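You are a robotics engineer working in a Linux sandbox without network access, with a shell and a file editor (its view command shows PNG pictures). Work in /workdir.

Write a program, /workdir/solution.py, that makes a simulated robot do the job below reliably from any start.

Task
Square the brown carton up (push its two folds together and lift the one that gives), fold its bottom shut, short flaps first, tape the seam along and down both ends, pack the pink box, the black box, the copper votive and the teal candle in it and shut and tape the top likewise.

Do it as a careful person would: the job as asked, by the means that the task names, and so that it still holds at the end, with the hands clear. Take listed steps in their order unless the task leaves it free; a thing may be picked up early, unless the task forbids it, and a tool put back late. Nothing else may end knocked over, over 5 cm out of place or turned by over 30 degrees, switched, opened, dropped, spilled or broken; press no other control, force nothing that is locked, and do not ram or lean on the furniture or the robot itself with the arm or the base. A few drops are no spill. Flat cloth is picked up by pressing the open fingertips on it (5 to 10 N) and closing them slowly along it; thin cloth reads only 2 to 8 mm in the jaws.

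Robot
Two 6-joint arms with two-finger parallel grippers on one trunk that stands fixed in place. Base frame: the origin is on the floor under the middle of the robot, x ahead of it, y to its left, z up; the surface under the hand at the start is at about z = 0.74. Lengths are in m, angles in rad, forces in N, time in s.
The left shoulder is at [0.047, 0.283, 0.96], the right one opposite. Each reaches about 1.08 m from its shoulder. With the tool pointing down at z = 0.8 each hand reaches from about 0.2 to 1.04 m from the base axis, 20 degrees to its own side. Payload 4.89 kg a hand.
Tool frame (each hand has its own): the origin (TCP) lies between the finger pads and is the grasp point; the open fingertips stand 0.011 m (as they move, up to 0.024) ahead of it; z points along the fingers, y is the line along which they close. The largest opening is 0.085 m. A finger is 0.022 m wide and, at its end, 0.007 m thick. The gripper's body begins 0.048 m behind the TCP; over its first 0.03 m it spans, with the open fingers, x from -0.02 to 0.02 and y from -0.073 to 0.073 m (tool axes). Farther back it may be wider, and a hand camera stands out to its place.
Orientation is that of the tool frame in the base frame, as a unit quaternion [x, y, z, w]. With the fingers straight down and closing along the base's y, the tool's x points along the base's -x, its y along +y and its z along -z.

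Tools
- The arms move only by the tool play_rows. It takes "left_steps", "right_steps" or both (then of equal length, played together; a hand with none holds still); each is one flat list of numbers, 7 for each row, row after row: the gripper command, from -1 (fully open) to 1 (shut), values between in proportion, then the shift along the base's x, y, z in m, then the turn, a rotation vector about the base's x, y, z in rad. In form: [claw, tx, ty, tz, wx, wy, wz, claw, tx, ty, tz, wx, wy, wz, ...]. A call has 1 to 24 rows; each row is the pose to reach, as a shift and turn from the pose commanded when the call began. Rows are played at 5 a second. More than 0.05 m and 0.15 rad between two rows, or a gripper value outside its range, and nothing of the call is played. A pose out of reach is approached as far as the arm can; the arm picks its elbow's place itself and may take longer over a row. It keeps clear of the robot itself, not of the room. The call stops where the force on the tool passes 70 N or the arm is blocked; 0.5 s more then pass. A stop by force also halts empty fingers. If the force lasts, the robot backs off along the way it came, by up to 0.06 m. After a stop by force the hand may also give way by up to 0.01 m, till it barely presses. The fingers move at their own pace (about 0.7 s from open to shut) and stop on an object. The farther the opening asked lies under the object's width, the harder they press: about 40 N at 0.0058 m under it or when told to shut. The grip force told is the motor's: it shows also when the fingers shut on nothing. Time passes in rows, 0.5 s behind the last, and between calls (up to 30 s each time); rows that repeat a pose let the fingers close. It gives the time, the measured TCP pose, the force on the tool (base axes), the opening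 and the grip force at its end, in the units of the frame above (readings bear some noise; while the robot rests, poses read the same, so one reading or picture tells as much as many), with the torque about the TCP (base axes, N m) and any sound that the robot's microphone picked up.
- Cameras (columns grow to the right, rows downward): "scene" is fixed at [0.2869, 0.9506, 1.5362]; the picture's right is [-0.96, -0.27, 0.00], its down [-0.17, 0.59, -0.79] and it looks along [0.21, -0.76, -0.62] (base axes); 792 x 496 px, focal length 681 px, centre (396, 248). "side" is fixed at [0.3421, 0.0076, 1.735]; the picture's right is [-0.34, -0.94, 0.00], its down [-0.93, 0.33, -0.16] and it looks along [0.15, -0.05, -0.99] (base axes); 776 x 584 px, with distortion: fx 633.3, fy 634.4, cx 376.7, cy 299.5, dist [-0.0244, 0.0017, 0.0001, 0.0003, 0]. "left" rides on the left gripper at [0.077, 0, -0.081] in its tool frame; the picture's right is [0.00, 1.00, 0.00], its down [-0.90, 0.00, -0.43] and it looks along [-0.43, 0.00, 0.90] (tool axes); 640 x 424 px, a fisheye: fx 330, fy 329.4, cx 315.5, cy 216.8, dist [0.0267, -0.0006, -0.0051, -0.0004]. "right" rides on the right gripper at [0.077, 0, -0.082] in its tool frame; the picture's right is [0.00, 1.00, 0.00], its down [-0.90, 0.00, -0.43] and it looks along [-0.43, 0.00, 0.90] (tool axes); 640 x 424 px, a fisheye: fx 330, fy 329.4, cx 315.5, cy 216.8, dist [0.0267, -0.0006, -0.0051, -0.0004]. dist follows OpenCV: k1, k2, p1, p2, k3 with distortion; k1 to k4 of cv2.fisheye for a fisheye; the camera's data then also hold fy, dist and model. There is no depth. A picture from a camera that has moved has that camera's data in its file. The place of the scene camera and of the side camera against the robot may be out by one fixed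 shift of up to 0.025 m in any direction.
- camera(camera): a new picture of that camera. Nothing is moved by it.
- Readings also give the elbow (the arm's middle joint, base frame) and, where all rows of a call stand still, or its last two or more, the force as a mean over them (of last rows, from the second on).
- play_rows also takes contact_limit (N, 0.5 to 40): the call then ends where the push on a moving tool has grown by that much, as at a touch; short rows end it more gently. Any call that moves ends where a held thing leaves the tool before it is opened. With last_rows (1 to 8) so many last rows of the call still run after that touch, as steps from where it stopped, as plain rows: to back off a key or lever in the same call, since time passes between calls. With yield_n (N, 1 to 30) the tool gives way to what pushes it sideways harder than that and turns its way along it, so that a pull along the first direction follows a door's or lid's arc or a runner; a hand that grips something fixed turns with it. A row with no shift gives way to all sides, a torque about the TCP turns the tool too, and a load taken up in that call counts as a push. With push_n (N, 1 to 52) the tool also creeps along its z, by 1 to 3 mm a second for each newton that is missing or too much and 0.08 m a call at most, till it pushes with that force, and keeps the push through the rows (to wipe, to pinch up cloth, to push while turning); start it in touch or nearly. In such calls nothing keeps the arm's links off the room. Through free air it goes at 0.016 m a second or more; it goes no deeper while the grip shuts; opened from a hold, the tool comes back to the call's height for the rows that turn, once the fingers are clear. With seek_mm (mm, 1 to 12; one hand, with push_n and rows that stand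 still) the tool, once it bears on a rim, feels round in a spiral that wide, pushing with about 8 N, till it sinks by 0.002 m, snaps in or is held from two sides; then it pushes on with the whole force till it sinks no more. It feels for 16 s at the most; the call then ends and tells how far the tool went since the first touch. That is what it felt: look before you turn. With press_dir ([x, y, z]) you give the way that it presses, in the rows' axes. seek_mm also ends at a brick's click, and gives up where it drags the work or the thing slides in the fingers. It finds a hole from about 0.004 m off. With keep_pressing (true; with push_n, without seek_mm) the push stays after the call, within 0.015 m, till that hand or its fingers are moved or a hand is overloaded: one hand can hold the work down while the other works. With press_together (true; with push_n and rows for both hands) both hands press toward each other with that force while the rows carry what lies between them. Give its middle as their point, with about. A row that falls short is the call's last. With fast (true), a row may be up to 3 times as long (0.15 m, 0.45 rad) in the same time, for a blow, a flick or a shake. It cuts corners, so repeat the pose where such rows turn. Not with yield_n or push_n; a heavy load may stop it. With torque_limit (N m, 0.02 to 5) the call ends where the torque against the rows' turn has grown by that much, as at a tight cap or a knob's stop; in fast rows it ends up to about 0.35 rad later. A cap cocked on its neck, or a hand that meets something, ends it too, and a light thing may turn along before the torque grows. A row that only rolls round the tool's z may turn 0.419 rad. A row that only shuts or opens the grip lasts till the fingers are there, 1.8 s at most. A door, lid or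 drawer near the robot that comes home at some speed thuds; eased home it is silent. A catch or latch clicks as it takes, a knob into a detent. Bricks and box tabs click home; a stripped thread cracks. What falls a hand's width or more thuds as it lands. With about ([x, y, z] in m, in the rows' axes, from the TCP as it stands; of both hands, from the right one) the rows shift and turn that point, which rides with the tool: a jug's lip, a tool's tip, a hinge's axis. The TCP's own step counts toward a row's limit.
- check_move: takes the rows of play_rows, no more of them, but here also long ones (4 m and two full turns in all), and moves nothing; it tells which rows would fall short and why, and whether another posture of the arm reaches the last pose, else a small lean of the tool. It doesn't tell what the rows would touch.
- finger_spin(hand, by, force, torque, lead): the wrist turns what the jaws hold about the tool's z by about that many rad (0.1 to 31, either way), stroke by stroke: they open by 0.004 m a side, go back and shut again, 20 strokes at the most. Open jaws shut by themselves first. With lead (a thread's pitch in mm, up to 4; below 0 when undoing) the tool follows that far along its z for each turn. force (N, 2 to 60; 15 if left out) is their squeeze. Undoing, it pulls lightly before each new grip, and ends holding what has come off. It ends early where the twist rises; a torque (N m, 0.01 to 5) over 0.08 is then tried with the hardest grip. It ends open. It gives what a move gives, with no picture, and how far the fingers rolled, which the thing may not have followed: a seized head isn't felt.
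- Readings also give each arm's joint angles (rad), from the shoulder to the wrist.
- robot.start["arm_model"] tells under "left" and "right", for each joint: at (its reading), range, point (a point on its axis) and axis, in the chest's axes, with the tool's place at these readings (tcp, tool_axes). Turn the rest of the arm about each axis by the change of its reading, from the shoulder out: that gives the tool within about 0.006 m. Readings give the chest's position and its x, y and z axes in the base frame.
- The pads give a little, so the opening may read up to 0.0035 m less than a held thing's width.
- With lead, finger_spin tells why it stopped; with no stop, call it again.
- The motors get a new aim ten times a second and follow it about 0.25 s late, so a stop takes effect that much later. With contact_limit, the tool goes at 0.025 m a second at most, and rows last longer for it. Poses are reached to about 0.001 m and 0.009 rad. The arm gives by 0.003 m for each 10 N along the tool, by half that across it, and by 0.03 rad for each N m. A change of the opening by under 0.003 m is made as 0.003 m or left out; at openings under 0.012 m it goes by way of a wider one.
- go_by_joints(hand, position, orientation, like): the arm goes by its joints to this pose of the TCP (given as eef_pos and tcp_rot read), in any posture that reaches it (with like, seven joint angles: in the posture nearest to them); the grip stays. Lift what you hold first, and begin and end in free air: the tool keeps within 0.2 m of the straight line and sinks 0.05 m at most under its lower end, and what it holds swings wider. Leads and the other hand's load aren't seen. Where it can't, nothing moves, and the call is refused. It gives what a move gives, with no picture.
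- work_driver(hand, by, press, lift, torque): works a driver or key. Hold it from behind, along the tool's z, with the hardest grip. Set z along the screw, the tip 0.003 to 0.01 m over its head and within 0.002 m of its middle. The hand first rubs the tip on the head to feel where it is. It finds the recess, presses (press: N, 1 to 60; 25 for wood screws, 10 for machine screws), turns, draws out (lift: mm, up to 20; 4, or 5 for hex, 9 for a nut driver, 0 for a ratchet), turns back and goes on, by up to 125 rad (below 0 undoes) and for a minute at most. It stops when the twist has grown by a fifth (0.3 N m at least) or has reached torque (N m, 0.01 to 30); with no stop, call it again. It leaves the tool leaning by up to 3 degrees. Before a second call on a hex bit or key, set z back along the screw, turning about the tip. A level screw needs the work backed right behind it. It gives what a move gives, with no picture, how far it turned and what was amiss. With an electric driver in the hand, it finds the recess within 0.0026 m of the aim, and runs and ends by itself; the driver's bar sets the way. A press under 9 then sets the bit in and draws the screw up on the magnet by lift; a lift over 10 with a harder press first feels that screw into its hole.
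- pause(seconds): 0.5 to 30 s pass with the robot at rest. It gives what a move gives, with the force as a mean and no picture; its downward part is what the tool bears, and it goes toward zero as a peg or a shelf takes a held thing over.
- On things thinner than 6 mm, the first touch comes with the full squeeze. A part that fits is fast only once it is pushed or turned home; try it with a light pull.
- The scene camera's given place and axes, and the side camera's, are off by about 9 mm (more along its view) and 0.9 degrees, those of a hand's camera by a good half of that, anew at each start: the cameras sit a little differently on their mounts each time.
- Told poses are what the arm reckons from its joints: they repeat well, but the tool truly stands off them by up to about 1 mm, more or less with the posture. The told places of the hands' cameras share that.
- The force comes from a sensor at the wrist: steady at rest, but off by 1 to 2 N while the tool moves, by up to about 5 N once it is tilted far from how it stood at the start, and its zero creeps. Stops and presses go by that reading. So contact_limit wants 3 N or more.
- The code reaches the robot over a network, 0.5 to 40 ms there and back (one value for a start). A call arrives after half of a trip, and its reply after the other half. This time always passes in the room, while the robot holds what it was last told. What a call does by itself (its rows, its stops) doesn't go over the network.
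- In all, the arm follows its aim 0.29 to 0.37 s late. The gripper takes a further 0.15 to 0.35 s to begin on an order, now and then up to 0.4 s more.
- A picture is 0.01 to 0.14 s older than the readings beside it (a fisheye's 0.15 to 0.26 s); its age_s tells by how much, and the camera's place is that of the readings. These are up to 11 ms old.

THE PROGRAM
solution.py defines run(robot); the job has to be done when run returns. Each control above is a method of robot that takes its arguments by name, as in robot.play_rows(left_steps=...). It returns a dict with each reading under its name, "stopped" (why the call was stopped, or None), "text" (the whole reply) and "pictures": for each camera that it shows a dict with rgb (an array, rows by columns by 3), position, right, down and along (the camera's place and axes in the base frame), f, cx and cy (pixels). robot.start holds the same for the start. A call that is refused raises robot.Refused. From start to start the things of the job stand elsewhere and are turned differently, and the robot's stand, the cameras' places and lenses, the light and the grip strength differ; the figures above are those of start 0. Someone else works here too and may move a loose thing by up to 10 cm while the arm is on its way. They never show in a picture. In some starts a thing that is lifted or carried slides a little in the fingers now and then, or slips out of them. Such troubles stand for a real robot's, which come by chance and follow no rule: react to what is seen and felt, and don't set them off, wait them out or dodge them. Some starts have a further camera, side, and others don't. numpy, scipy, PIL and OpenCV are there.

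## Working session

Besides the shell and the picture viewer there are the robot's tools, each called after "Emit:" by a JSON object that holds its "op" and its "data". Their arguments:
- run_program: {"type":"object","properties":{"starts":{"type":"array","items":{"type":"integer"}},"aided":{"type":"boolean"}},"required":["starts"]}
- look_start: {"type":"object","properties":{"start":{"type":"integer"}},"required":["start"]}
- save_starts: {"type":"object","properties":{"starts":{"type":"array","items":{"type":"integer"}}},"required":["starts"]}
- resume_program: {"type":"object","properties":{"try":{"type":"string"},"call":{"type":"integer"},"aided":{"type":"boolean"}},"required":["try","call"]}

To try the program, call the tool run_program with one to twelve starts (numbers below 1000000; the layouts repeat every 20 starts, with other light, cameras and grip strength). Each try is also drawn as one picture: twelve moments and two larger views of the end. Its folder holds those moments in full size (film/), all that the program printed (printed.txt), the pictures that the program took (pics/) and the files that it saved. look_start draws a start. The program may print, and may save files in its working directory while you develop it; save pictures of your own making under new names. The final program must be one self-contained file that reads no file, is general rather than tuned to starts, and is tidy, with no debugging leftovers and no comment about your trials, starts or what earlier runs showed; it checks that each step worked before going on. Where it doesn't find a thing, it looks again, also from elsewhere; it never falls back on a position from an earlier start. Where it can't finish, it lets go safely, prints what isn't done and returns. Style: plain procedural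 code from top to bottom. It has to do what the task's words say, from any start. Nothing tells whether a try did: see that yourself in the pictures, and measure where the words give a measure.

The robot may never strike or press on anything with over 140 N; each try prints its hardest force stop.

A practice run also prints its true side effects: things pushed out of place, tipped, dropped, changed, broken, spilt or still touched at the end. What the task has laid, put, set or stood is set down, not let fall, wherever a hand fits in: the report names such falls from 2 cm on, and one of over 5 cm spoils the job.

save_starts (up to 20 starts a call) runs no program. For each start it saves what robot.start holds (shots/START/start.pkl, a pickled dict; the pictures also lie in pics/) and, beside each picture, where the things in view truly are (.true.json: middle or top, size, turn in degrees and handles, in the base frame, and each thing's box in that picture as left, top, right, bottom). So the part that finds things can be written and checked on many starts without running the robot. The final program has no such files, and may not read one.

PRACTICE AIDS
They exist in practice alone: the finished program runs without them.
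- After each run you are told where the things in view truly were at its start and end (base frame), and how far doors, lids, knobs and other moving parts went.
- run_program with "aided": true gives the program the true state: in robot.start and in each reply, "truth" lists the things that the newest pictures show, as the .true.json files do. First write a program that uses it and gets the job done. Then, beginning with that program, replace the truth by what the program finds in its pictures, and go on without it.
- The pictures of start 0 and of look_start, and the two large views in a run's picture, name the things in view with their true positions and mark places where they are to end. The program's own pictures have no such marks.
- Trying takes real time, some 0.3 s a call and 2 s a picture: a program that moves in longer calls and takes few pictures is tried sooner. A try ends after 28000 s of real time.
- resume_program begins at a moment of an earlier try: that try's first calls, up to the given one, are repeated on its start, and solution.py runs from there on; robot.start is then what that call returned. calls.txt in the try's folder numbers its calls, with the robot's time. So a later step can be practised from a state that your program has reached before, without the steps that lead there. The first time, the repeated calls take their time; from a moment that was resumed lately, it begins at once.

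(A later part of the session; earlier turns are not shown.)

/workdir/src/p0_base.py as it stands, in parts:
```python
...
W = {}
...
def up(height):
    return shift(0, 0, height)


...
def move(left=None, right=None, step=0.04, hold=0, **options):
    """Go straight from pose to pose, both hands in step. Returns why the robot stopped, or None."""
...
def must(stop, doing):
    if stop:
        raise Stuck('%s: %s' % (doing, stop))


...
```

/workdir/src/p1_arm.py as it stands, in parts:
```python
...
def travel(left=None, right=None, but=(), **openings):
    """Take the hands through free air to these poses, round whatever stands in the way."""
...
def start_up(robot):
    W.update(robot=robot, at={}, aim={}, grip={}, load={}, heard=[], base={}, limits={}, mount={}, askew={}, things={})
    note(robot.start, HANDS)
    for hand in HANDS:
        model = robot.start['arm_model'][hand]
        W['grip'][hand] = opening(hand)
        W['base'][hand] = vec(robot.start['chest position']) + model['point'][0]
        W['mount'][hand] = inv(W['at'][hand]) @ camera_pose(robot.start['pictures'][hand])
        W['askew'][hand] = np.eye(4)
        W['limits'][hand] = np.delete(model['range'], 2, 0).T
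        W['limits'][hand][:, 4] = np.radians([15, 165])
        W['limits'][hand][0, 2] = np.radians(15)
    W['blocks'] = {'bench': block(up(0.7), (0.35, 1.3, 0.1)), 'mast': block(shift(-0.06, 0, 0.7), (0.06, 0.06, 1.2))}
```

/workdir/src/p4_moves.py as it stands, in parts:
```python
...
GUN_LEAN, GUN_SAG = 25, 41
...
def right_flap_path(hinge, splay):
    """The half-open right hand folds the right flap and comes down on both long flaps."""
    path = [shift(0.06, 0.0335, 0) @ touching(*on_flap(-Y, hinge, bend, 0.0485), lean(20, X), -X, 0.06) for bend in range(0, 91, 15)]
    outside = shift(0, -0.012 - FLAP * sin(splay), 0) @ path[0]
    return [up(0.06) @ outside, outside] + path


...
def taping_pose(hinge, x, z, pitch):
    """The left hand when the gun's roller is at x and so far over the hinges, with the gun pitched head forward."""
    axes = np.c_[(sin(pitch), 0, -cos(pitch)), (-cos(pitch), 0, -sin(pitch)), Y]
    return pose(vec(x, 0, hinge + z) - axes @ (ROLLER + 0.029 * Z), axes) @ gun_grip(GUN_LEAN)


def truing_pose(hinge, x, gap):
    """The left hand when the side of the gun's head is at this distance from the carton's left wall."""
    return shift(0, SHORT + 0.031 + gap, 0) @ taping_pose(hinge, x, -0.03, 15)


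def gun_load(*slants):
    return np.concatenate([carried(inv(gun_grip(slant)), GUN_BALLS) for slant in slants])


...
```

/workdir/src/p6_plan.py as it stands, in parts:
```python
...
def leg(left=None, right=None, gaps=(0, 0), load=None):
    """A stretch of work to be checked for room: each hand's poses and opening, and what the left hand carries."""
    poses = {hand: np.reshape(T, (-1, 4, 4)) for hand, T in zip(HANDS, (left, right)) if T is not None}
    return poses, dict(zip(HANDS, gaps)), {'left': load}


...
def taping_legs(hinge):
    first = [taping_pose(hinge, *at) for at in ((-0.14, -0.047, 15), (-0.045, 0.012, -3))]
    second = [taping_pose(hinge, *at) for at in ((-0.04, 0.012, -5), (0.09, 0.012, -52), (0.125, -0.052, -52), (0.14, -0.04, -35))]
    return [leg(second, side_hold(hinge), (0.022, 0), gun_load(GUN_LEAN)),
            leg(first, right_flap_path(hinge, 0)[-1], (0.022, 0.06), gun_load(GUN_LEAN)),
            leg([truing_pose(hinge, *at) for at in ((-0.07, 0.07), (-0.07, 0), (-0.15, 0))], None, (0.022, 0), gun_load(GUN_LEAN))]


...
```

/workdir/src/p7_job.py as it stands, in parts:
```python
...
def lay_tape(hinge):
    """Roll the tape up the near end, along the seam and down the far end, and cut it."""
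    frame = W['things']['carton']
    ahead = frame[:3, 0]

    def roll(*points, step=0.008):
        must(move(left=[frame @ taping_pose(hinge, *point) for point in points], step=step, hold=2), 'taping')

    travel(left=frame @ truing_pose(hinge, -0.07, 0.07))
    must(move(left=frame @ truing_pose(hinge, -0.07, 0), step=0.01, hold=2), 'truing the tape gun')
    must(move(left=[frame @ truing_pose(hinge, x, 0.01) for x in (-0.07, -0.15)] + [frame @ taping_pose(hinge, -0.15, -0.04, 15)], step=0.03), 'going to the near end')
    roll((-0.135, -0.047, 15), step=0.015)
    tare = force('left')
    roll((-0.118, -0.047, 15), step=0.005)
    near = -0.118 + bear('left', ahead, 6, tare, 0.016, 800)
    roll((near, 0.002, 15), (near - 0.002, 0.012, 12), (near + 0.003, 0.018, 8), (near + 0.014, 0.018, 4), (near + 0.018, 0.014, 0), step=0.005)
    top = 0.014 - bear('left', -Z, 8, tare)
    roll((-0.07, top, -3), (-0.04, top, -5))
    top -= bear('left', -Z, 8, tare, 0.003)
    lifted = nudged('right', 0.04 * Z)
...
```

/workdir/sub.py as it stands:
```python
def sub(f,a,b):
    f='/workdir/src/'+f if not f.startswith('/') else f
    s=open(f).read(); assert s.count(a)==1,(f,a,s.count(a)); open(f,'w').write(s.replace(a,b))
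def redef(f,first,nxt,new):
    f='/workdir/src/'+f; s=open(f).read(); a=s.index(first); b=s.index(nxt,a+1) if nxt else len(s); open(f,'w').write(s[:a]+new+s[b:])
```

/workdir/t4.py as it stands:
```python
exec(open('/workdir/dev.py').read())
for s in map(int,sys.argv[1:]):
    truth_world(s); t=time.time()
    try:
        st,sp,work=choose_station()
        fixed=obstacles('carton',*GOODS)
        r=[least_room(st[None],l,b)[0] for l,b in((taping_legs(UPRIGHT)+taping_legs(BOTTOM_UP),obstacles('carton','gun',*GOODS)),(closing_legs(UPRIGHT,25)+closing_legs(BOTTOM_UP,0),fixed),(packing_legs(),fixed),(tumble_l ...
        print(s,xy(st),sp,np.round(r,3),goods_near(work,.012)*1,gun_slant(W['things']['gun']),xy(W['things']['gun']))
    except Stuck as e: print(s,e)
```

View /workdir/runs/032_start17/film.png

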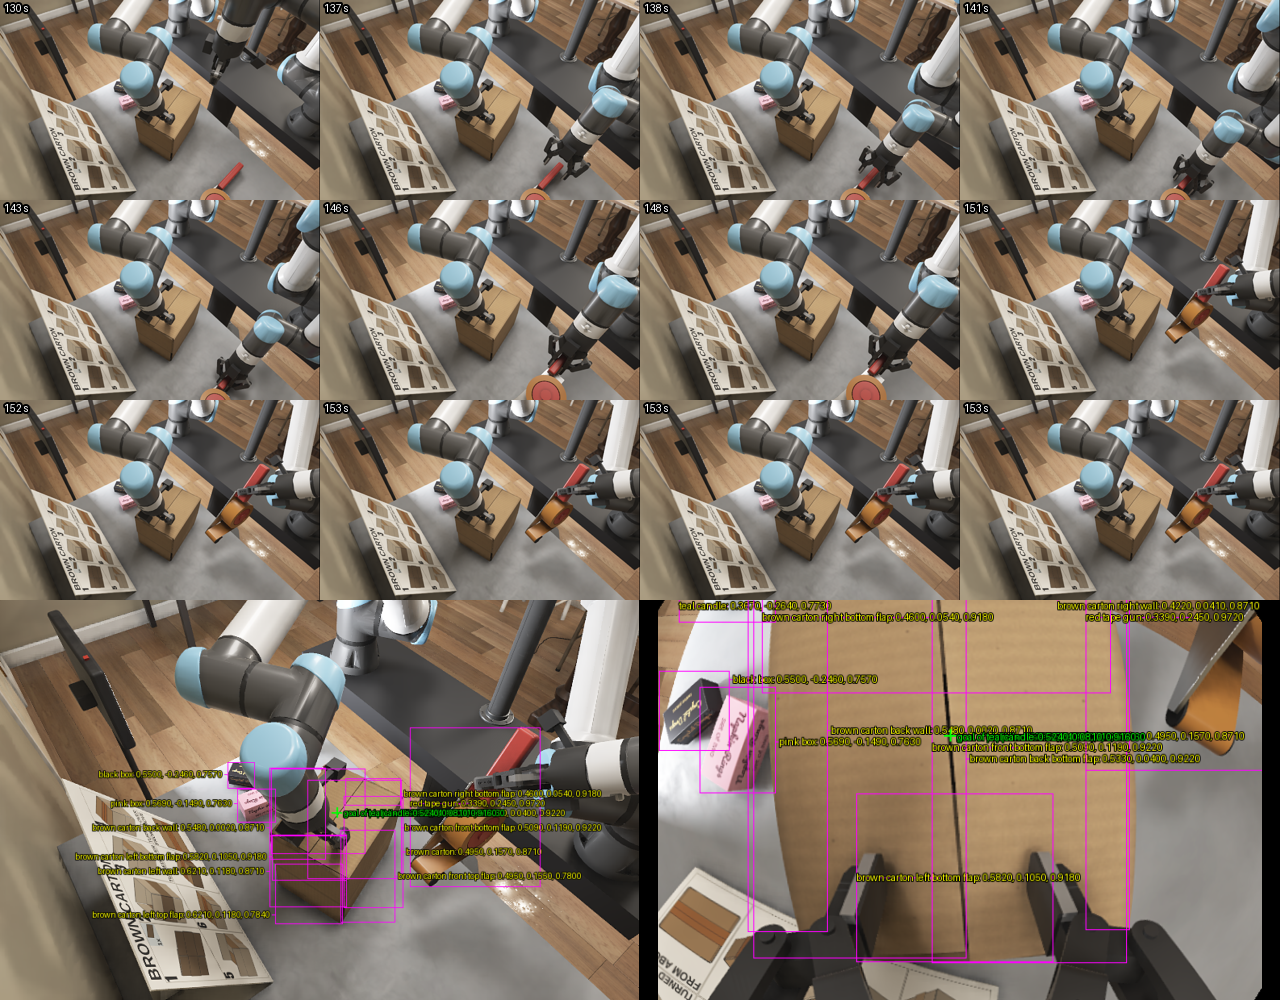

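```bash
cd /workdir && cat > /tmp/e.py <<'EOF'
from sub import *
sub('p4_moves.py', '''def truing_pose(hinge, x, gap):''', '''def truing_pose(hinge, gap):''')
sub('p4_moves.py', '''taping_pose(hinge, x, -0.03, 15)''', '''taping_pose(hinge, 0.01, -0.03, -5)''')
sub('p6_plan.py', '''leg([truing_pose(hinge, *at) for at in ((-0.07, 0.07), (-0.07, 0), (-0.15, 0))], None, (0.022, 0), gun_load(GUN_LEAN))]''',
 '''leg([truing_pose(hinge, gap) for gap in (0.07, 0)], right_flap_path(hinge, 0)[-1], (0.022, 0.06), gun_load(GUN_LEAN))]''')
sub('p1_arm.py', "(0.06, 0.06, 1.2)", "(0.076, 0.076, 1.2)")
sub('p7_job.py', '''    travel(left=frame @ truing_pose(hinge, -0.07, 0.07))
    must(move(left=frame @ truing_pose(hinge, -0.07, 0), step=0.01, hold=2), 'truing the tape gun')
    must(move(left=[frame @ truing_pose(hinge, x, 0.01) for x in (-0.07, -0.15)] + [frame @ taping_pose(hinge, -0.15, -0.04, 15)], step=0.03), 'going to the near end')
''', '''    travel(left=frame @ truing_pose(hinge, 0.07))
    must(move(left=frame @ truing_pose(hinge, 0), step=0.01, hold=2), 'truing the tape gun')
    must(move(left=frame @ up(0.06) @ truing_pose(hinge, 0.025), step=0.025), 'leaving the wall')
    W['load']['left'] = gun_load(GUN_LEAN)
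    travel(left=frame @ taping_pose(hinge, -0.145, 0.01, 15))
''')
EOF
python3 /tmp/e.py && ./mk 0 && ./par t4.py; sed -n 60,90p dev.py
```

```text
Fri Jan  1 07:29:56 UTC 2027
0 (0.520 0.060 8) 45 [0.026 0.023 0.04  0.021] [0 0 0 0] 25 (0.549 0.374 10)
1 (0.540 0.100 16) 32 [0.025 0.023 0.04  0.034] [0 0 0 0] 25 (0.606 0.478 10)
2 (0.460 0.120 0) 45 [0.023 0.023 0.04  0.02 ] [0 0 0 0] 20 (0.472 0.455 3)
3 (0.560 0.020 16) 32 [0.007 0.023 0.04  0.024] [0 0 1 1] 25 (0.992 0.334 -42)
4 (0.420 0.020 8) 32 [0.018 0.023 0.04  0.025] [0 0 0 0] 15 (0.436 0.416 11)
5 (0.480 0.140 0) 45 [0.023 0.023 0.031 0.036] [0 0 0 0] 25 (0.499 0.475 10)
6 (0.420 0.020 8) 32 [0.018 0.023 0.04  0.025] [1 0 0 0] 15 (0.457 0.503 -3)
7 (0.520 0.080 16) 32 [0.021 0.023 0.04  0.04 ] [0 0 0 0] 25 (0.524 0.441 17)
8 (0.420 -0.020 0) 32 [0.023 0.023 0.04  0.029] [1 0 0 0] 15 (0.450 0.424 10)
9 (0.580 0.080 16) 32 [0.019 0.023 0.04  0.024] [0 0 0 0] 25 (0.870 0.254 -45)
10 (0.420 -0.020 0) 45 [0.023 0.023 0.04  0.025] [1 0 1 1] 15 (0.438 0.553 14)
11 (0.500 0.120 24) 32 [0.018 0.023 0.04  0.021] [1 0 0 0] 20 (0.461 0.550 11)
12 (0.520 0.180 8) 32 [0.026 0.023 0.04  0.032] [0 0 0 0] 25 (0.611 0.555 8)
13 (0.440 0.080 -8) 45 [0.023 0.023 0.032 0.027] [0 0 0 0] 25 (0.517 0.424 -1)
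14 (0.580 0.080 16) 32 [0.019 0.023 0.04  0.04 ] [0 0 0 0] 25 (0.829 0.265 -35)
15 (0.480 0.080 16) 32 [0.013 0.023 0.04  0.027] [0 0 0 0] 25 (0.520 0.463 16)
16 (0.400 0.020 8) 32 [0.014 0.023 0.04  0.013] [0 0 0 0] 10 (0.410 0.379 9)
17 (0.520 0.060 8) 32 [0.026 0.023 0.04  0.035] [0 0 0 0] 25 (0.547 0.403 6)
18 (0.460 0.020 8) 32 [0.021 0.023 0.04  0.04 ] [0 0 0 0] 25 (0.553 0.402 -13)
19 (0.420 0.040 16) 32 [0.013 0.023 0.04  0.015] [0 1 0 1] 10 (0.430 0.429 1)
        if len(q)==2: d['pair']=pair_gap(b['left'][...,6:,:],b['right'][...,6:,:]).min()
        print('   leg',k,' '.join('%s=%.0f'%(n,v*1000) for n,v in sorted(d.items(),key=lambda x:np.nan_to_num(x[1],nan=-1))[:3] if not v>=.035))
def why2(s,*fr,lim=15):
  import io,contextlib
  truth_world(s); bl=[n for n in W['blocks'] if n!='carton' and n not in GOODS]
  for f in fr:
    F=flat_pose(*f); b=io.StringIO()
    with contextlib.redirect_stdout(b):
        why(F,taping_legs(UPRIGHT)+taping_legs(BOTTOM_UP),[n for n in bl if n!='gun']); why(F,closing_legs(UPRIGHT,25)+closing_legs(BOTTOM_UP,0)+packing_legs()+tumble_legs(32)+tumble_legs(45),bl)
    names='tU2 tU1 tB2 tB1 cU0 cU1 cU2 cB0 cB1 cB2 spX spY p0 p1 p2 p3 t32b t32a t45b t45a'.split()
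    bad=lambda l:[x for x in l.replace(' =','=').split()[2:] if '=' in x and float(x.split('=')[1])<lim]
    print(' ',f,'table %.3f'%table_room(F[None],.11,.085)[0],' | '.join(n+' '+' '.join(bad(l)) for n,l in zip(names,b.getvalue().split('\n')) if bad(l)))
```

```bash
cd /workdir && SPY=4,5 ./mk 6 026_start17 4
```

```text
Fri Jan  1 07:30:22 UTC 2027
resume 026_start17 call ['75', '132.8', 's', 'play_rows']
```

Emit:
{"op": "resume_program", "data": {"try": "026_start17", "call": 75, "aided": true}}

```text
start 17: the program ran to its end; ended at 245 s after 97 calls; force stops 0; side effects: none; picture: runs/033_start17/film.png
truly, at the start (base frame, m): brown carton middle [0.572, 0.183, 0.742], turned -89.0 degrees; pink box middle [0.569, -0.149, 0.763], turned -9.0 degrees; brown carton inside top [0.527, 0.182, 0.823], turned -89.0 degrees; black box middle [0.55, -0.246, 0.757], turned -49.0 degrees; copper votive middle [0.395, -0.101, 0.771], turned 59.0 degrees; teal candle middle [0.367, -0.264, 0.773], turned 177.0 degrees; red tape gun middle [0.547, 0.402, 0.769], turned 5.0 degrees; video lamp switch middle [0.75, -0.502, 1.033], slid to 0.008 (shut 0.0, open 0.008); brown carton left top flap middle [0.659, 0.21, 0.748], turned to 0.0 degrees (shut 90.0, open 0.0); brown carton left wall middle [0.571, 0.209, 0.748], turned to 2.0 degrees (shut 90.0, open 0.0); brown carton right top flap middle [0.663, 0.0, 0.745], turned to -0.0 degrees (shut 90.0, open 0.0); brown carton right wall middle [0.576, -0.002, 0.745], turned to 2.0 degrees (shut 90.0, open 0.0); carton leaflet middle [0.851, -0.006, 0.873], turned -92.0 degrees; brown carton front top flap middle [0.663, 0.185, 0.742], turned to 0.0 degrees (shut 90.0, open 0.0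); brown carton back top flap middle [0.667, 0.026, 0.751], turned to 0.0 degrees (shut 90.0, open 0.0); brown carton back wall middle [0.575, 0.024, 0.751], turned to 178.0 degrees (shut 90.0, open 0.0)
truly, at the end (base frame, m): brown carton middle [0.495, 0.153, 0.871], turned -159.0 degrees; pink box middle [0.569, -0.149, 0.763], turned -9.0 degrees; brown carton inside top [0.525, 0.077, 0.916], turned -159.0 degrees; black box middle [0.55, -0.246, 0.757], turned -49.0 degrees; copper votive middle [0.395, -0.101, 0.771], turned 59.0 degrees; teal candle middle [0.367, -0.264, 0.773], turned 177.0 degrees; brown carton front bottom flap middle [0.509, 0.115, 0.922], turned to 89.9 degrees (shut 90.0, open 0.0); brown carton right bottom flap middle [0.46, 0.05, 0.918], turned to 89.9 degrees (shut 90.0, open 0.0); brown carton back bottom flap middle [0.534, 0.037, 0.922], turned to 90.2 degrees (shut 90.0, open 0.0); brown carton left bottom flap middle [0.583, 0.102, 0.918], turned to 89.9 degrees (shut 90.0, open 0.0); brown carton right wall middle [0.422, 0.037, 0.871], turned to 87.6 degrees (shut 90.0, open 0.0); brown carton back wall middle [0.548, -0.001, 0.871], turned to 92.4 degrees (shut 90.0, open 0.0); brown carton left wall middle [0.621, 0.115, 0.871], turned to 87.6 degrees (shut 90.0, open 0.0); brown carton front top flap middle [0.495, 0.152, 0.78], turned to 1.4 degrees (shut 90.0, open 0.0); brown carton right top flap middle [0.422, 0.037, 0.784], turned to -0.0 degrees (shut 90.0, open 0.0); brown carton back top flap middle [0.548, -0.001, 0.78], turned to 1.1 degrees (shut 90.0, open 0.0)
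truly, parts that move: video lamp switch slides from 0 (shut) to 8 (open) mm: 8 at the start, 8 to 8 on the way, 8 at the end; brown carton left top flap turns from 90 (shut) to 0 (open) degrees: 0 at the start, 0 to 0 on the way, 0 at the end; brown carton left wall turns from 90 (shut) to 0 (open) degrees: 2 at the start, 2 to 87.6 on the way, 87.6 at the end; brown carton right top flap turns from 90 (shut) to 0 (open) degrees: -0 at the start, -0 to -0 on the way, -0 at the end; brown carton right wall turns from 90 (shut) to 0 (open) degrees: 2 at the start, 2 to 87.6 on the way, 87.6 at the end; brown carton front top flap turns from 90 (shut) to 0 (open) degrees: 0 at the start, 0 to 3.3 on the way, 1.4 at the end; brown carton back top flap turns from 90 (shut) to 0 (open) degrees: 0 at the start, 0 to 1.1 on the way, 1.1 at the end; brown carton back wall turns from 90 (shut) to 0 (open) degrees: 178 at the start, 92.4 to 178 on the way, 92.4 at the end
done 6 t=245
```

```bash
cd /workdir && ./lg 033_start17 5 6 | cut -c1-250 | sed 's/>>.*90 //'
```

```text
 148.2 ===== 5 tape
 153.1 l[452,246,1088] F-1,2,-4 o22g25 r[582,101,945] F0,-1,11 o61g3 G [ -0. -1. -24.] -19.7 0.2  ftf=2 lbf=89 lw=87 rbf=89
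 155.7 l[477,178,1088] F-1,4,-3 o22g25  G [-2. -0. -6.] 3.9 -0.7  ftf=2 lbf=89 lw=87 rbf=89
 157.3 l[468,202,1148] F0,1,-4 o22g25  G [-1. -1. -6.] 4.6 -0.7  ftf=2 lbf=89 lw=87 rbf=89
 161.9 l[312,-7,1109] F0,1,-4 o22g25  G [-2. -1. -5.] 4.7 -0.8  ftf=3 lbf=89 lw=87 rbf=89
 163.7 l[322,-2,1055] F0,1,-4 o22g25 r[582,102,944] F-1,-1,12 o61g3 G [-2. -1. -5.] 4.4 -0.7 
 165.6 l[337,4,1054] F-3,0,-4 o22g25  G [-2. -1. -6.] 4.1 -0.2  ftf=3 lbf=89 lw=87 rbf=89
 166.9 l[340,5,1054] F-5,-1,-4 o22g26 r[582,102,945] F1,0,12 o61g3 heard: rip G [-3. -0. -6.] 4.1 0.6 
 168.2  G [-2. -0. -6.] 4.0 0.4 
 171.8 l[353,10,1119] F-1,1,-4 o22g25 r[582,102,945] F-1,-1,12 o61g3 heard: rip,rip G [-2. -0. -6.] 4.2 0.3  ftf=3 lbf=89 lw=87 rbf=89
 175.5 l[405,30,1130] F0,0,-4 o22g26  G [-2. -1. -6.] 4.1 0.2 
 176.8 l[405,30,1128] F0,1,-4 o22g25  G [-2. -1. -6.] 3.9 -0.3 
 178.0 l[405,31,1128] F-1,1,2 o22g25  G [-2. -0. -6.] 4.0 -0.2 
 179.3 l[404,31,1128] F-1,1,5 o22g25  G [-1. -1. -6.] 3.9 -0.2  lw=87 rbf=90
 182.4 l[471,56,1130] F-2,1,7 o22g26 heard: rip,rip G [-2. -1. -6.] 3.8 -0.7 
 183.6 l[472,56,1130] F-1,0,4 o22g25  G [-1. -1. -6.] 4.2 -0.2 
 185.3 l[472,56,1130] F0,1,-2 o22g25 r[599,56,979] F1,1,0 o60 @ 3 (right hand): the held thing left the tool G [-2. -0. -6.] 4.0 -0.0 
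 186.4 l[472,56,1130] F0,1,-4 o22g25 r[621,-2,978] F0,0,0 o60 G [-2. -0. -6.] 4.0 -0.0  lw=87 rbf=90
 188.8 l[472,57,1130] F-1,1,-1 o22g25 r[527,-5,970] F1,2,0 o0 G [-2. -0. -6.] 4.0 0.0 
 190.7 r[528,-5,945] F-1,1,13 o0 G [-2. -1. -6.] 4.0 -0.0 
 192.0  G [-2. -0. -6.] 4.0 0.0 
 193.3 l[471,57,1130] F0,1,3 o22g25  G [-2. -1. -6.] 4.4 -0.6 
 195.9 l[527,78,1130] F-1,0,5 o22g25 heard: rip,rip G [-1. -1. -6.] 4.3 -0.2 
 197.2 l[528,79,1130] F-1,0,3 o22g25  G [-1. -1. -6.] 4.0 -0.6 
 200.7 l[612,112,1127] F-1,0,4 o22g25 heard: rip,rip G [-1. -1. -6.] 4.1 -0.0 
 205.2 l[726,155,1082] F0,1,1 o22g25 heard: rip G [-2. 0. -5.] 4.7 0.9 
 206.4  G [-2. 0. -5.] 4.6 1.1 
 207.7 l[726,155,1082] F0,1,3 o22g25  G [-2. 0. -5.] 4.5 0.9 
 211.4 l[752,165,1058] F0,1,-4 o22g26 heard: rip G [-2. -1. -5.] 4.6 -0.3 
 212.7  G [-2. -1. -6.] 4.6 -0.5 
 213.9 l[750,165,1058] F2,1,-4 o22g25  G [-1. -0. -6.] 4.0 -0.3 
 215.2  G [-1. -1. -6.] 3.7 -0.9 
 216.5  G [-1. -1. -6.] 3.7 -0.9  lw=87 rbf=90
 217.8 l[748,164,1058] F3,2,-4 o22g25  G [-1. -1. -6.] 3.7 -0.7 
 219.8 l[748,164,1019] F4,2,-4 o22g25  G [-1. -1. -6.] 3.7 -0.6 
 219.8 near,top,far -0.113 0.007 0.112
 221.7 l[727,155,1035] F3,2,-5 o22g26 heard: snap G [-1. -1. -6.] 3.4 -1.5  fbf=89 lbf=89 lw=87 rbf=89
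 224.6 l[783,177,1126] F0,1,-5 o22g26  G [-2. -1. -6.] 3.8 -1.1 
 226.1 r[528,-32,1030] F0,2,0 o0 G [-2. -1. -7.] 3.2 -1.0  fbf=89 lbf=89 lw=87 rbf=89
 226.1 ===== 6 return
 230.0 l[642,272,1075] F0,0,-4 o22g25 
 233.3 l[498,382,942] F0,0,-3 o22g25 
 236.5 l[498,381,788] F0,0,-3 o22g25 
 237.9 l[498,381,778] F0,0,-1 o22g25 @ 1 (left hand): TOUCH
 240.0 l[498,381,778] F0,0,1 o61 
 241.5 l[480,379,874] F-1,0,0 o61 
 244.7 l[459,186,1129] F0,0,0 o61 r[460,-33,1129] F0,0,0 o0
244.7 pic 44 left [0.495,0.153,0.871] -159.0 90 bbf=90 fbf=89 ftf=1 lbf=89 lw=87 rbf=89
244.7 pic 45 right [0.495,0.153,0.871] -159.0 90 bbf=90 btf=1 fbf=89 ftf=1 lbf=89 lw=87 rbf=89
 244.7 bottom shut [ 0.521 0.077 21.861 3.203 90. 90. 90.001 86.244] 0.641 0.693
```

```bash
cd /workdir && ls runs/033_start17/pics | tail -6; python3 -c "
import cv2,glob,numpy as np
fs=sorted(glob.glob('runs/033_start17/pics/*.png'))[-3:]
ims=[cv2.imread(f) for f in fs]
ims[2]=cv2.resize(ims[2],(677,424))
cv2.imwrite('v/a.png',np.hstack(ims))"
```

```text
191_left.json
191_left.png
192_right.json
192_right.png
193_scene.json
193_scene.png
```

View /workdir/v/a.png

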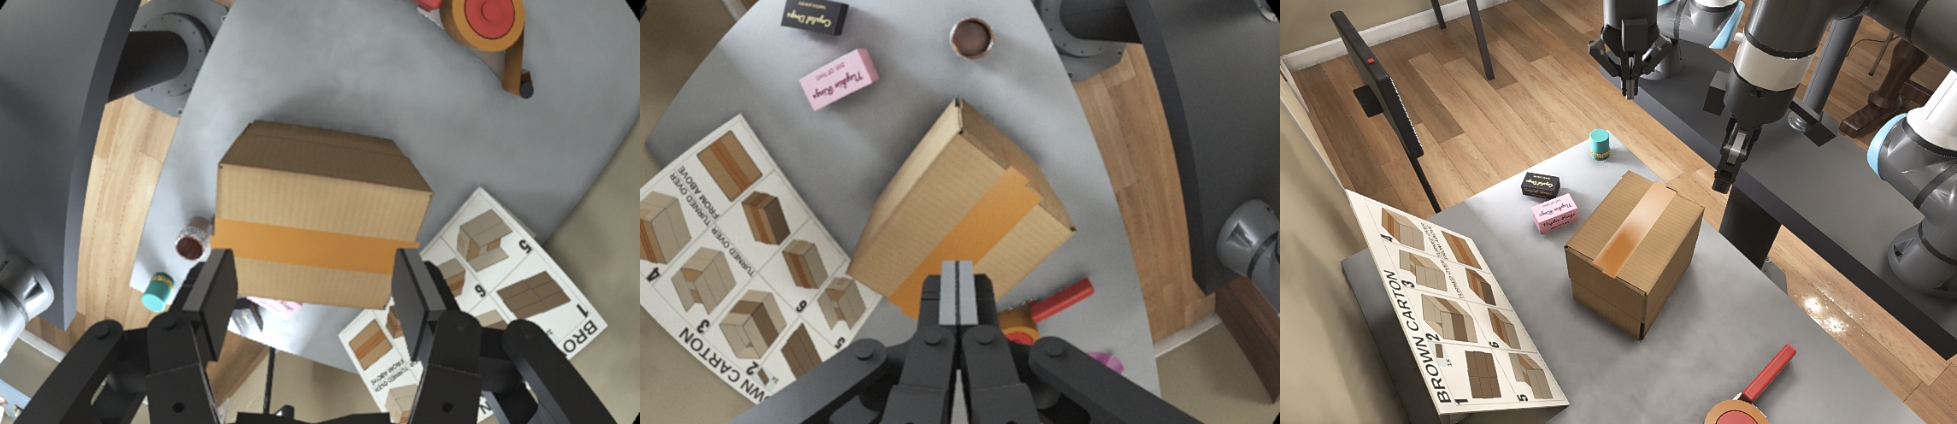

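```bash
cd /workdir && python3 -c "
import cv2,glob,numpy as np
fs=sorted(glob.glob('runs/033_start17/pics/*.png'))[-3:]
ims=[cv2.imread(f) for f in fs]
a=cv2.resize(ims[2][180:420,310:550],None,fx=3,fy=3,interpolation=cv2.INTER_CUBIC)
b=cv2.resize(ims[1][80:320,200:440],None,fx=3,fy=3,interpolation=cv2.INTER_CUBIC)
cv2.imwrite('v/a.png',np.hstack([a,b]))"
```

```text
(no output)
```

View /workdir/v/a.png

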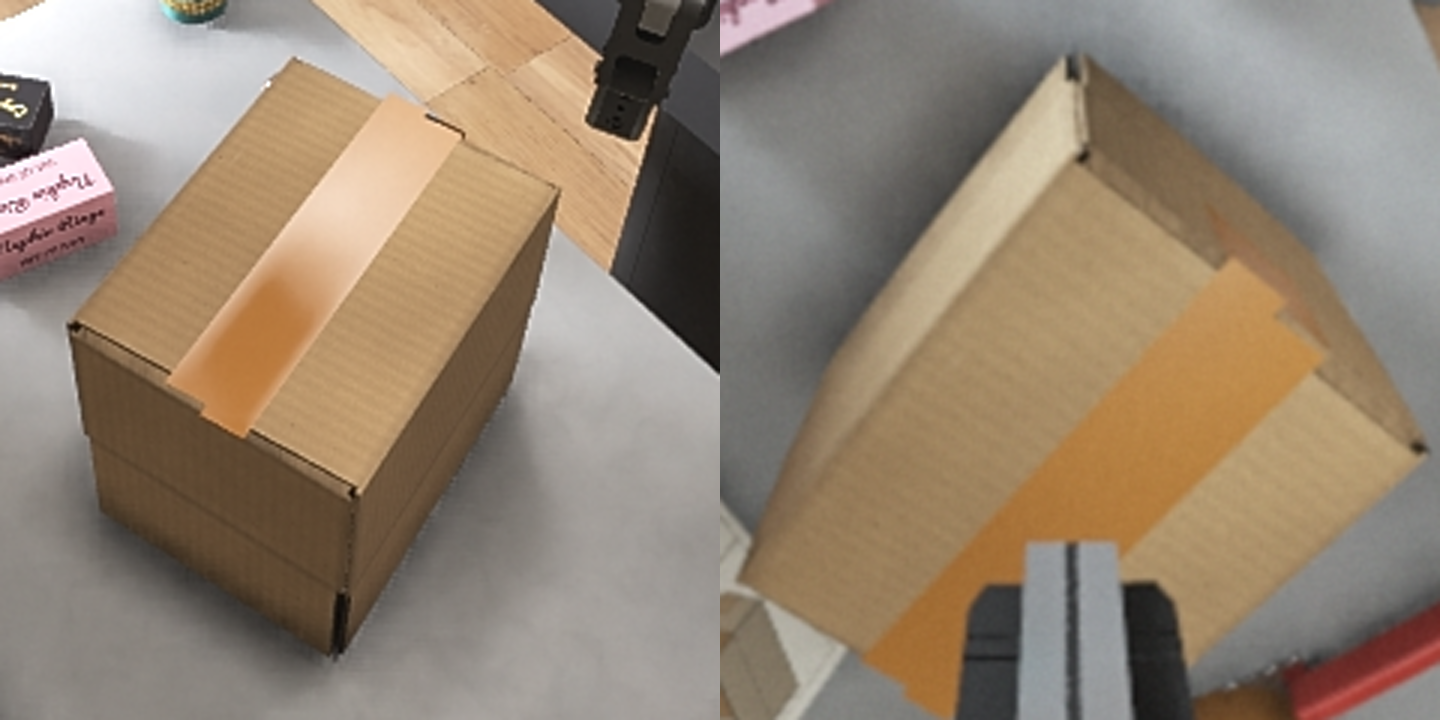

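```bash
cd /workdir && ls runs | tr '\n' ' '; for r in 017 018 019; do echo == $r; grep -n -i -B1 -A1 'snap' runs/${r}_start0/printed.txt | cut -c1-200 | head -12; done; wc -l runs/01[789]_start0/printed.txt; ls runs/017_start0
```

```text
002_start0 003_start0 004_start0 005_start0 006_start0 007_start0 008_start0 009_start0 010_start0 011_start0 012_start0 013_start0 014_start0 015_start0 016_start0 017_start0 018_start0 019_start0 020_start0 021_start0 022_start0 022_start1 022_start2 022_start3 022_start4 022_start5 022_start6 022_start7 022_start8 022_start9 023_start10 023_start11 023_start12 023_start13 023_start14 023_start15 023_start16 023_start17 023_start18 023_start19 024_start0 024_start17 025_start0 025_start17 026_start0 026_start17 027_start17 028_start17 029_start17 030_start17 031_start0 032_start17 033_start17 == 017
== 018
16-(0, 0.195, -10) 180s l[519, 88, 1135] F[2.0, 1.5, -2.0] r[543, 13, 946] F[0.4, 0.2, -0.5] 
17:(0.05, 0.195, -15) 183s l[575, 124, 1134] F[1.8, 2.0, -3.4] r[544, 13, 946] F[0.1, 0.3, -0.6] heard: snap, rip
18-(0.1, 0.195, -20) 186s l[632, 161, 1132] F[2.2, 1.4, -0.3] r[544, 13, 946] F[0.0, 0.3, -0.7] heard: rip
== 019
16--45 203s l[710, 213, 1032] F[4.0, 3.2, -3.9] r[544, 13, 945] F[-1.8, -0.5, 10.2] 
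17:-40 205s l[699, 205, 1043] F[5.8, 3.9, -2.6] r[544, 13, 945] F[-2.6, -0.6, 10.5] heard: snap
18--35 206s l[688, 198, 1050] F[5.1, 2.6, -4.3] r[544, 13, 945] F[-2.4, -0.5, 10.4] 
  24 runs/017_start0/printed.txt
  22 runs/018_start0/printed.txt
  30 runs/019_start0/printed.txt
  76 total
calls.txt
film
film.png
pics
printed.txt
solution.py
state.pkl
```

```bash
cd /workdir && cut -c1-170 runs/017_start0/printed.txt | head -24; echo; cut -c1-170 runs/019_start0/printed.txt; ls runs/019_start0/pics; grep -n -A28 'def tape' runs/019_start0/solution.py | head -10; tail -42 runs/019_start0/solution.py
```

```text
R 148s l[333, -32, 1124] F[2.1, 1.9, -2.4] r[575, 116, 944] F[-2.8, 0.8, 11.9] 
   truth [0.474, 0.155, 0.871] -146.0 90 bbf=88 bw=92 fbf=90 ftf=1 lbf=90 ltf=0 lw=87 rbf=90 rw=87
pre 149s l[323, -40, 1055] F[2.0, 2.1, -2.8] r[575, 116, 944] F[-3.0, 0.6, 11.4] 
   truth [0.474, 0.154, 0.871] -146.0 90 bbf=88 bw=92 fbf=90 ftf=0 lbf=90 ltf=0 lw=87 rbf=90 rw=87
   gun off [ 1. -1. -0.] twist -2.2 lean -0.8 tq [0.09, 0.21, -0.11] 0.0221
== pre t=149.4
x-0.121 152s l[347, -25, 1054] F[0.1, 0.8, -2.6] r[575, 116, 944] F[-2.3, 0.8, 11.6] 
x-0.114 153s l[352, -21, 1054] F[-1.9, -0.7, -2.4] r[576, 116, 944] F[-0.9, 1.7, 11.3] 
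== touch t=153.2
z0.160 155s l[352, -21, 1079] F[-2.0, 0.0, -3.3] r[576, 117, 944] F[0.0, 2.5, 11.3] heard: rip
z0.184 157s l[352, -21, 1104] F[-1.4, -0.2, -3.1] r[576, 117, 944] F[-0.2, 2.5, 11.3] heard: rip
   truth [0.475, 0.155, 0.872] -146.0 90 bbf=88 bw=92 fbf=90 ftf=0 lbf=90 ltf=0 lw=87 rbf=90 rw=87
   gun off [ 1. -1. -0.] twist -2.2 lean 0.1 tq [-0.24, 0.75, -0.13] 0.0221
== edge t=157.4
(-0.113, 0.192) 159s l[354, -21, 1111] F[-0.9, 0.2, -2.4] r[576, 116, 944] F[-0.9, 1.7, 11.2] 
(-0.106, 0.195) 160s l[358, -17, 1115] F[-4.2, -2.7, -0.7] r[576, 117, 944] F[0.9, 3.3, 10.6] heard: rip
(-0.095, 0.194) 162s l[367, -12, 1117] F[-5.9, -4.1, 4.3] r[576, 117, 944] F[1.8, 3.9, 9.4] 
(-0.07, 0.194) 164s l[386, 1, 1122] F[-9.7, -8.2, 18.4] r[576, 117, 944] F[2.2, 5.0, 8.1] 
(-0.045, 0.194) 166s l[406, 15, 1124] F[-10.9, -7.5, 24.3] r[576, 117, 944] F[2.6, 4.8, 8.2] 
   truth [0.477, 0.155, 0.871] -147.0 90 bbf=90 bw=89 fbf=90 ftf=0 lbf=90 ltf=0 lw=90 rbf=90 rw=90
   gun off [-7. 11. -1.] twist -1.5 lean 13.9 tq [-1.56, 1.63, -0.31] 0.0289
   truth [0.477, 0.155, 0.871] -147.0 90 bbf=90 bw=89 fbf=90 ftf=0 lbf=90 ltf=0 lw=90 rbf=90 rw=90
['brown carton', 'pink box', 'inside', 'black box', 'copper votive', 'teal candle', 'left bottom flap', 'back bottom flap', 'red tape gun', 'front bottom flap', 'left wal
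== top t=166.2

Rh 179s l[471, 56, 1134] F[1.8, 2.0, -3.0] r[544, 13, 945] F[-2.2, 0.0, 10.1] 
(-0.04, 0.1925, -5) 180s l[470, 56, 1134] F[1.4, 1.1, 3.8] r[544, 13, 945] F[-1.7, -0.1, 10.1] 
(0.02, 0.1925, -5) 183s l[520, 89, 1134] F[1.5, 0.8, 5.7] r[544, 13, 945] F[-1.9, -0.1, 9.9] heard: rip, rip
(0.06, 0.1925, -20) 186s l[598, 139, 1131] F[1.0, 1.4, 3.9] r[544, 13, 945] F[-1.7, -0.3, 9.7] heard: rip, rip
(0.09, 0.1925, -50) 191s l[700, 206, 1085] F[2.4, 2.2, -0.7] r[544, 13, 945] F[-1.9, -0.6, 10.1] heard: rip
(0.105, 0.1925, -50) 192s l[714, 214, 1084] F[2.5, 2.5, -1.0] r[544, 13, 945] F[-1.8, -0.3, 9.7] 
(0.116, 0.192, -50) 194s l[722, 220, 1083] F[2.2, 1.6, -3.5] r[544, 13, 945] F[-1.8, -0.4, 10.1] 
(0.121, 0.184, -50) 195s l[726, 223, 1076] F[1.9, 1.5, -3.5] r[544, 13, 945] F[-2.1, -0.9, 10.6] 
(0.118, 0.176, -50) 197s l[725, 222, 1068] F[3.7, 2.4, -3.1] r[544, 13, 945] F[-2.0, -0.6, 10.1] 
(0.115, 0.17, -50) 198s l[722, 220, 1062] F[5.4, 3.5, -3.5] r[544, 13, 945] F[-1.9, -0.8, 10.3] 
(0.115, 0.15, -50) 200s l[722, 221, 1043] F[4.9, 4.0, -3.5] r[544, 13, 945] F[-2.0, -0.6, 10.4] heard: rip
(0.115, 0.13, -50) 201s l[722, 220, 1023] F[5.9, 3.5, -3.2] r[544, 13, 945] F[-1.9, -0.2, 10.2] 
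   truth [0.475, 0.154, 0.871] -146.0 90 bbf=89 bw=92 fbf=90 ftf=0 lbf=89 ltf=0 rbf=89 rtf=0 rw=87
   gun off [ 0. -1.  1.] twist 0.0 lean -0.7 tq [0.52, -0.59, -0.22] 0.0221
== leg t=201.4
-45 203s l[710, 213, 1032] F[4.0, 3.2, -3.9] r[544, 13, 945] F[-1.8, -0.5, 10.2] 
-40 205s l[699, 205, 1043] F[5.8, 3.9, -2.6] r[544, 13, 945] F[-2.6, -0.6, 10.5] heard: snap
-35 206s l[688, 198, 1050] F[5.1, 2.6, -4.3] r[544, 13, 945] F[-2.4, -0.5, 10.4] 
-30 208s l[677, 191, 1059] F[6.8, 4.2, -0.2] r[544, 13, 945] F[-2.4, -0.4, 10.3] 
-25 209s l[666, 184, 1066] F[10.3, 6.2, 4.4] r[544, 13, 945] F[-2.3, -1.0, 10.1] 
0.01 211s l[673, 188, 1073] F[1.9, 1.6, -3.6] r[544, 13, 945] F[-2.1, -0.8, 10.1] 
0.02 212s l[681, 193, 1083] F[2.3, 1.6, -3.5] r[544, 13, 945] F[-2.3, -0.5, 10.3] 
0.03 214s l[689, 198, 1092] F[1.7, 1.1, -3.5] r[544, 13, 945] F[-2.1, -0.7, 10.1] 
0.04 215s l[698, 204, 1102] F[1.9, 1.9, -3.4] r[544, 13, 945] F[-2.1, -0.4, 10.2] 
0.06 217s l[715, 215, 1122] F[2.3, 1.2, -3.7] r[544, 13, 945] F[-1.9, -0.6, 10.0] 
== away t=219.3
   truth [0.474, 0.153, 0.871] -146.0 90 bbf=89 bw=92 fbf=90 lbf=89 ltf=0 lw=87 rbf=89 rtf=0 rw=87
   truth [0.474, 0.153, 0.871] -146.0 90 bbf=89 btf=2 bw=92 fbf=90 lbf=89 lw=87 rbf=89 rtf=0 rw=87
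  REACH right hand out of reach, approached as far as the arm can: row 7 (row 7: joint 3 at its end (1 is at the shoulder); short by 0.036 m and 0.105 rad)
   truth [0.474, 0.153, 0.871] -146.0 90 bbf=89 btf=2 bw=92 fbf=90 lbf=89 ltf=0 lw=87 rbf=89 rw=87
181_scene.json
181_scene.png
194_scene.json
194_scene.png
195_side.json
195_side.png
197_right.json
197_right.png
199_right.json
199_right.png
    return tool(A(p)-unit(z)*ahead(w),z,x,y)
def rep(tag='',hands=HANDS):
    r=S['r']
    print('%s %.0fs'%(tag,r['time']),*['%s%s F%s'%(h[0],np.round(A(r[h+'_eef_pos'])*1000).astype(int).tolist(),r[h+'_contact_force']) for h in hands],extra(r)[:150])
def extra(r):
    return ' | '.join(l for l in r['text'].split('\n') if not l.startswith(('left_','right_','time','chest','left joints','right joints','stopped in')))
def lean(deg,toward): return -Z*np.cos(rad(deg))-unit(toward)*np.sin(rad(deg))
def on_flap(side,half,top,a,r):
    return side*(half-r*np.sin(rad(a))+.002*np.cos(rad(a)))+Z*(top+r*np.cos(rad(a))+.002*np.sin(rad(a)))
def flap_poses(C,H):
    def Ls(a,r): return C@tip(on_flap(X,.107,H-.004,a,r)+.004*X+.004*Z,lean(35,X),x=Y)
    def Rs(a,r): return C@tip(on_flap(-X,.107,H-.004,a,r)+.0425*X-.005*Y,lean(0,-Y),x=Y*-1,w=.085)
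    def Ll(a,r): return C@tip(on_flap(Y,.082,H,a,r)+.004*Y+.004*Z-.0*X,lean(35,Y),x=-X)
    def Rl(a,r): return C@tip(on_flap(-Y,.082,H,a,r)+.03*Y+.055*X,lean(10,X),x=X,w=.06)
    return Ls,Rs,Ll,Rl
ROLLER=A(.1415,-.0505,0)
def grip_on_gun(beta,side,x=-.05): return tool([x,-.018,0],[np.sin(rad(beta)),0,-np.cos(rad(beta))],x=side*X)
def gun_at(C,p,psi):
    c,s=np.cos(rad(psi)),np.sin(rad(psi)); R=np.c_[[s,0,-c],[-c,0,-s],[0,1,0]]
    return C@pose(A(p)-R@ROLLER,R)
def gun_truth(g,cam='scene'):
    t=snap(cam).get('red tape gun')
    if t is None: print('   no gun'); return
    G=inv(S['at']['left']@inv(g)); c=G@A(*t['centre'],1); h=G@A(*t['handles'][0],1); d=(c-h)[:3]
    print('   gun off',(c[:3]*1000).round(),'twist %.1f lean %.1f'%(np.degrees(np.arctan2(d[2],d[0])),np.degrees(np.arctan2(d[1],d[0]))-10.8),'tq',S['r']['left_ft_torque'],S['r']['left_opening'])
def run(robot):
    begin(robot)
    C=pose([.519,.087,.74],rot(Z,33)); H=.182
    g=grip_on_gun(25,-1,-.054)
    def Rh(h): return C@tip([-.02,-.06,H+h],lean(40,-Y),x=-X)
    go(right=Rh(.0),step=.01,hold=2); rep('Rh')
    for p in ((-.04,.1925,-5),(.02,.1925,-5),(.06,.1925,-20),(.09,.1925,-50),(.105,.1925,-50),(.116,.192,-50),(.121,.184,-50),(.118,.176,-50),(.115,.17,-50),(.115,.15,-50),(.115,.13,-50)):
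        go(gun_at(C,[p[0],0,p[1]],p[2])@g,step=.008,hold=2); rep(str(p))
    gun_truth(g); mark('leg')
    for a in (-45,-40,-35,-30,-25):
        go(gun_at(C,[.115+(a>-40)*(a+40)*.0005,0,.13],a)@g,step=.008,hold=2); rep(str(a))
    for d in (.01,.02,.03,.04,.06):
        go(gun_at(C,[.122+d,0,.13+d],a)@g,step=.008,hold=2); rep(str(d))
    go(gun_at(C,[.1,.2,.3],0)@g,Rh(.1)); mark('away'); snap('scene','side')
    w=lambda *p: (C@A(*p,1))[:3]
    go(right=look(w(-.24,-.1,.32),w(-.1,0,.15),w(-1,0,0)-w(0,0,0))); snap('right')
    go(right=look(w(.2,-.1,.35),w(.1,0,.15),w(-1,0,0)-w(0,0,0))); snap('right')
```

```bash
cd /workdir && python3 -c "
import cv2,glob,numpy as np
d='runs/019_start0/pics/'
a=cv2.resize(cv2.imread(d+'194_scene.png')[160:420,290:550],(640,640),interpolation=cv2.INTER_CUBIC)
b=cv2.resize(cv2.imread(d+'199_right.png')[:,108:532],(640,640))
c=cv2.resize(cv2.imread(d+'197_right.png')[:,108:532],(640,640))
cv2.imwrite('v/a.png',np.hstack([a,b,c]))"; cat gun.py | head -30
```

```text
ROLLER=A(.1415,-.0505,0)
def grip_on_gun(beta,side,x=-.05): return tool([x,-.018,0],[np.sin(rad(beta)),0,-np.cos(rad(beta))],x=side*X)
def gun_at(C,p,psi):
    c,s=np.cos(rad(psi)),np.sin(rad(psi)); R=np.c_[[s,0,-c],[-c,0,-s],[0,1,0]]
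    return C@pose(A(p)-R@ROLLER,R)
def gun_truth(g,cam='scene'):
    t=snap(cam).get('red tape gun')
    if t is None: print('   no gun'); return
    G=inv(S['at']['left']@inv(g)); c=G@A(*t['centre'],1); h=G@A(*t['handles'][0],1); d=(c-h)[:3]
    print('   gun off',(c[:3]*1000).round(),'twist %.1f lean %.1f'%(np.degrees(np.arctan2(d[2],d[0])),np.degrees(np.arctan2(d[1],d[0]))-10.8),'tq',S['r']['left_ft_torque'],S['r']['left_opening'])
```

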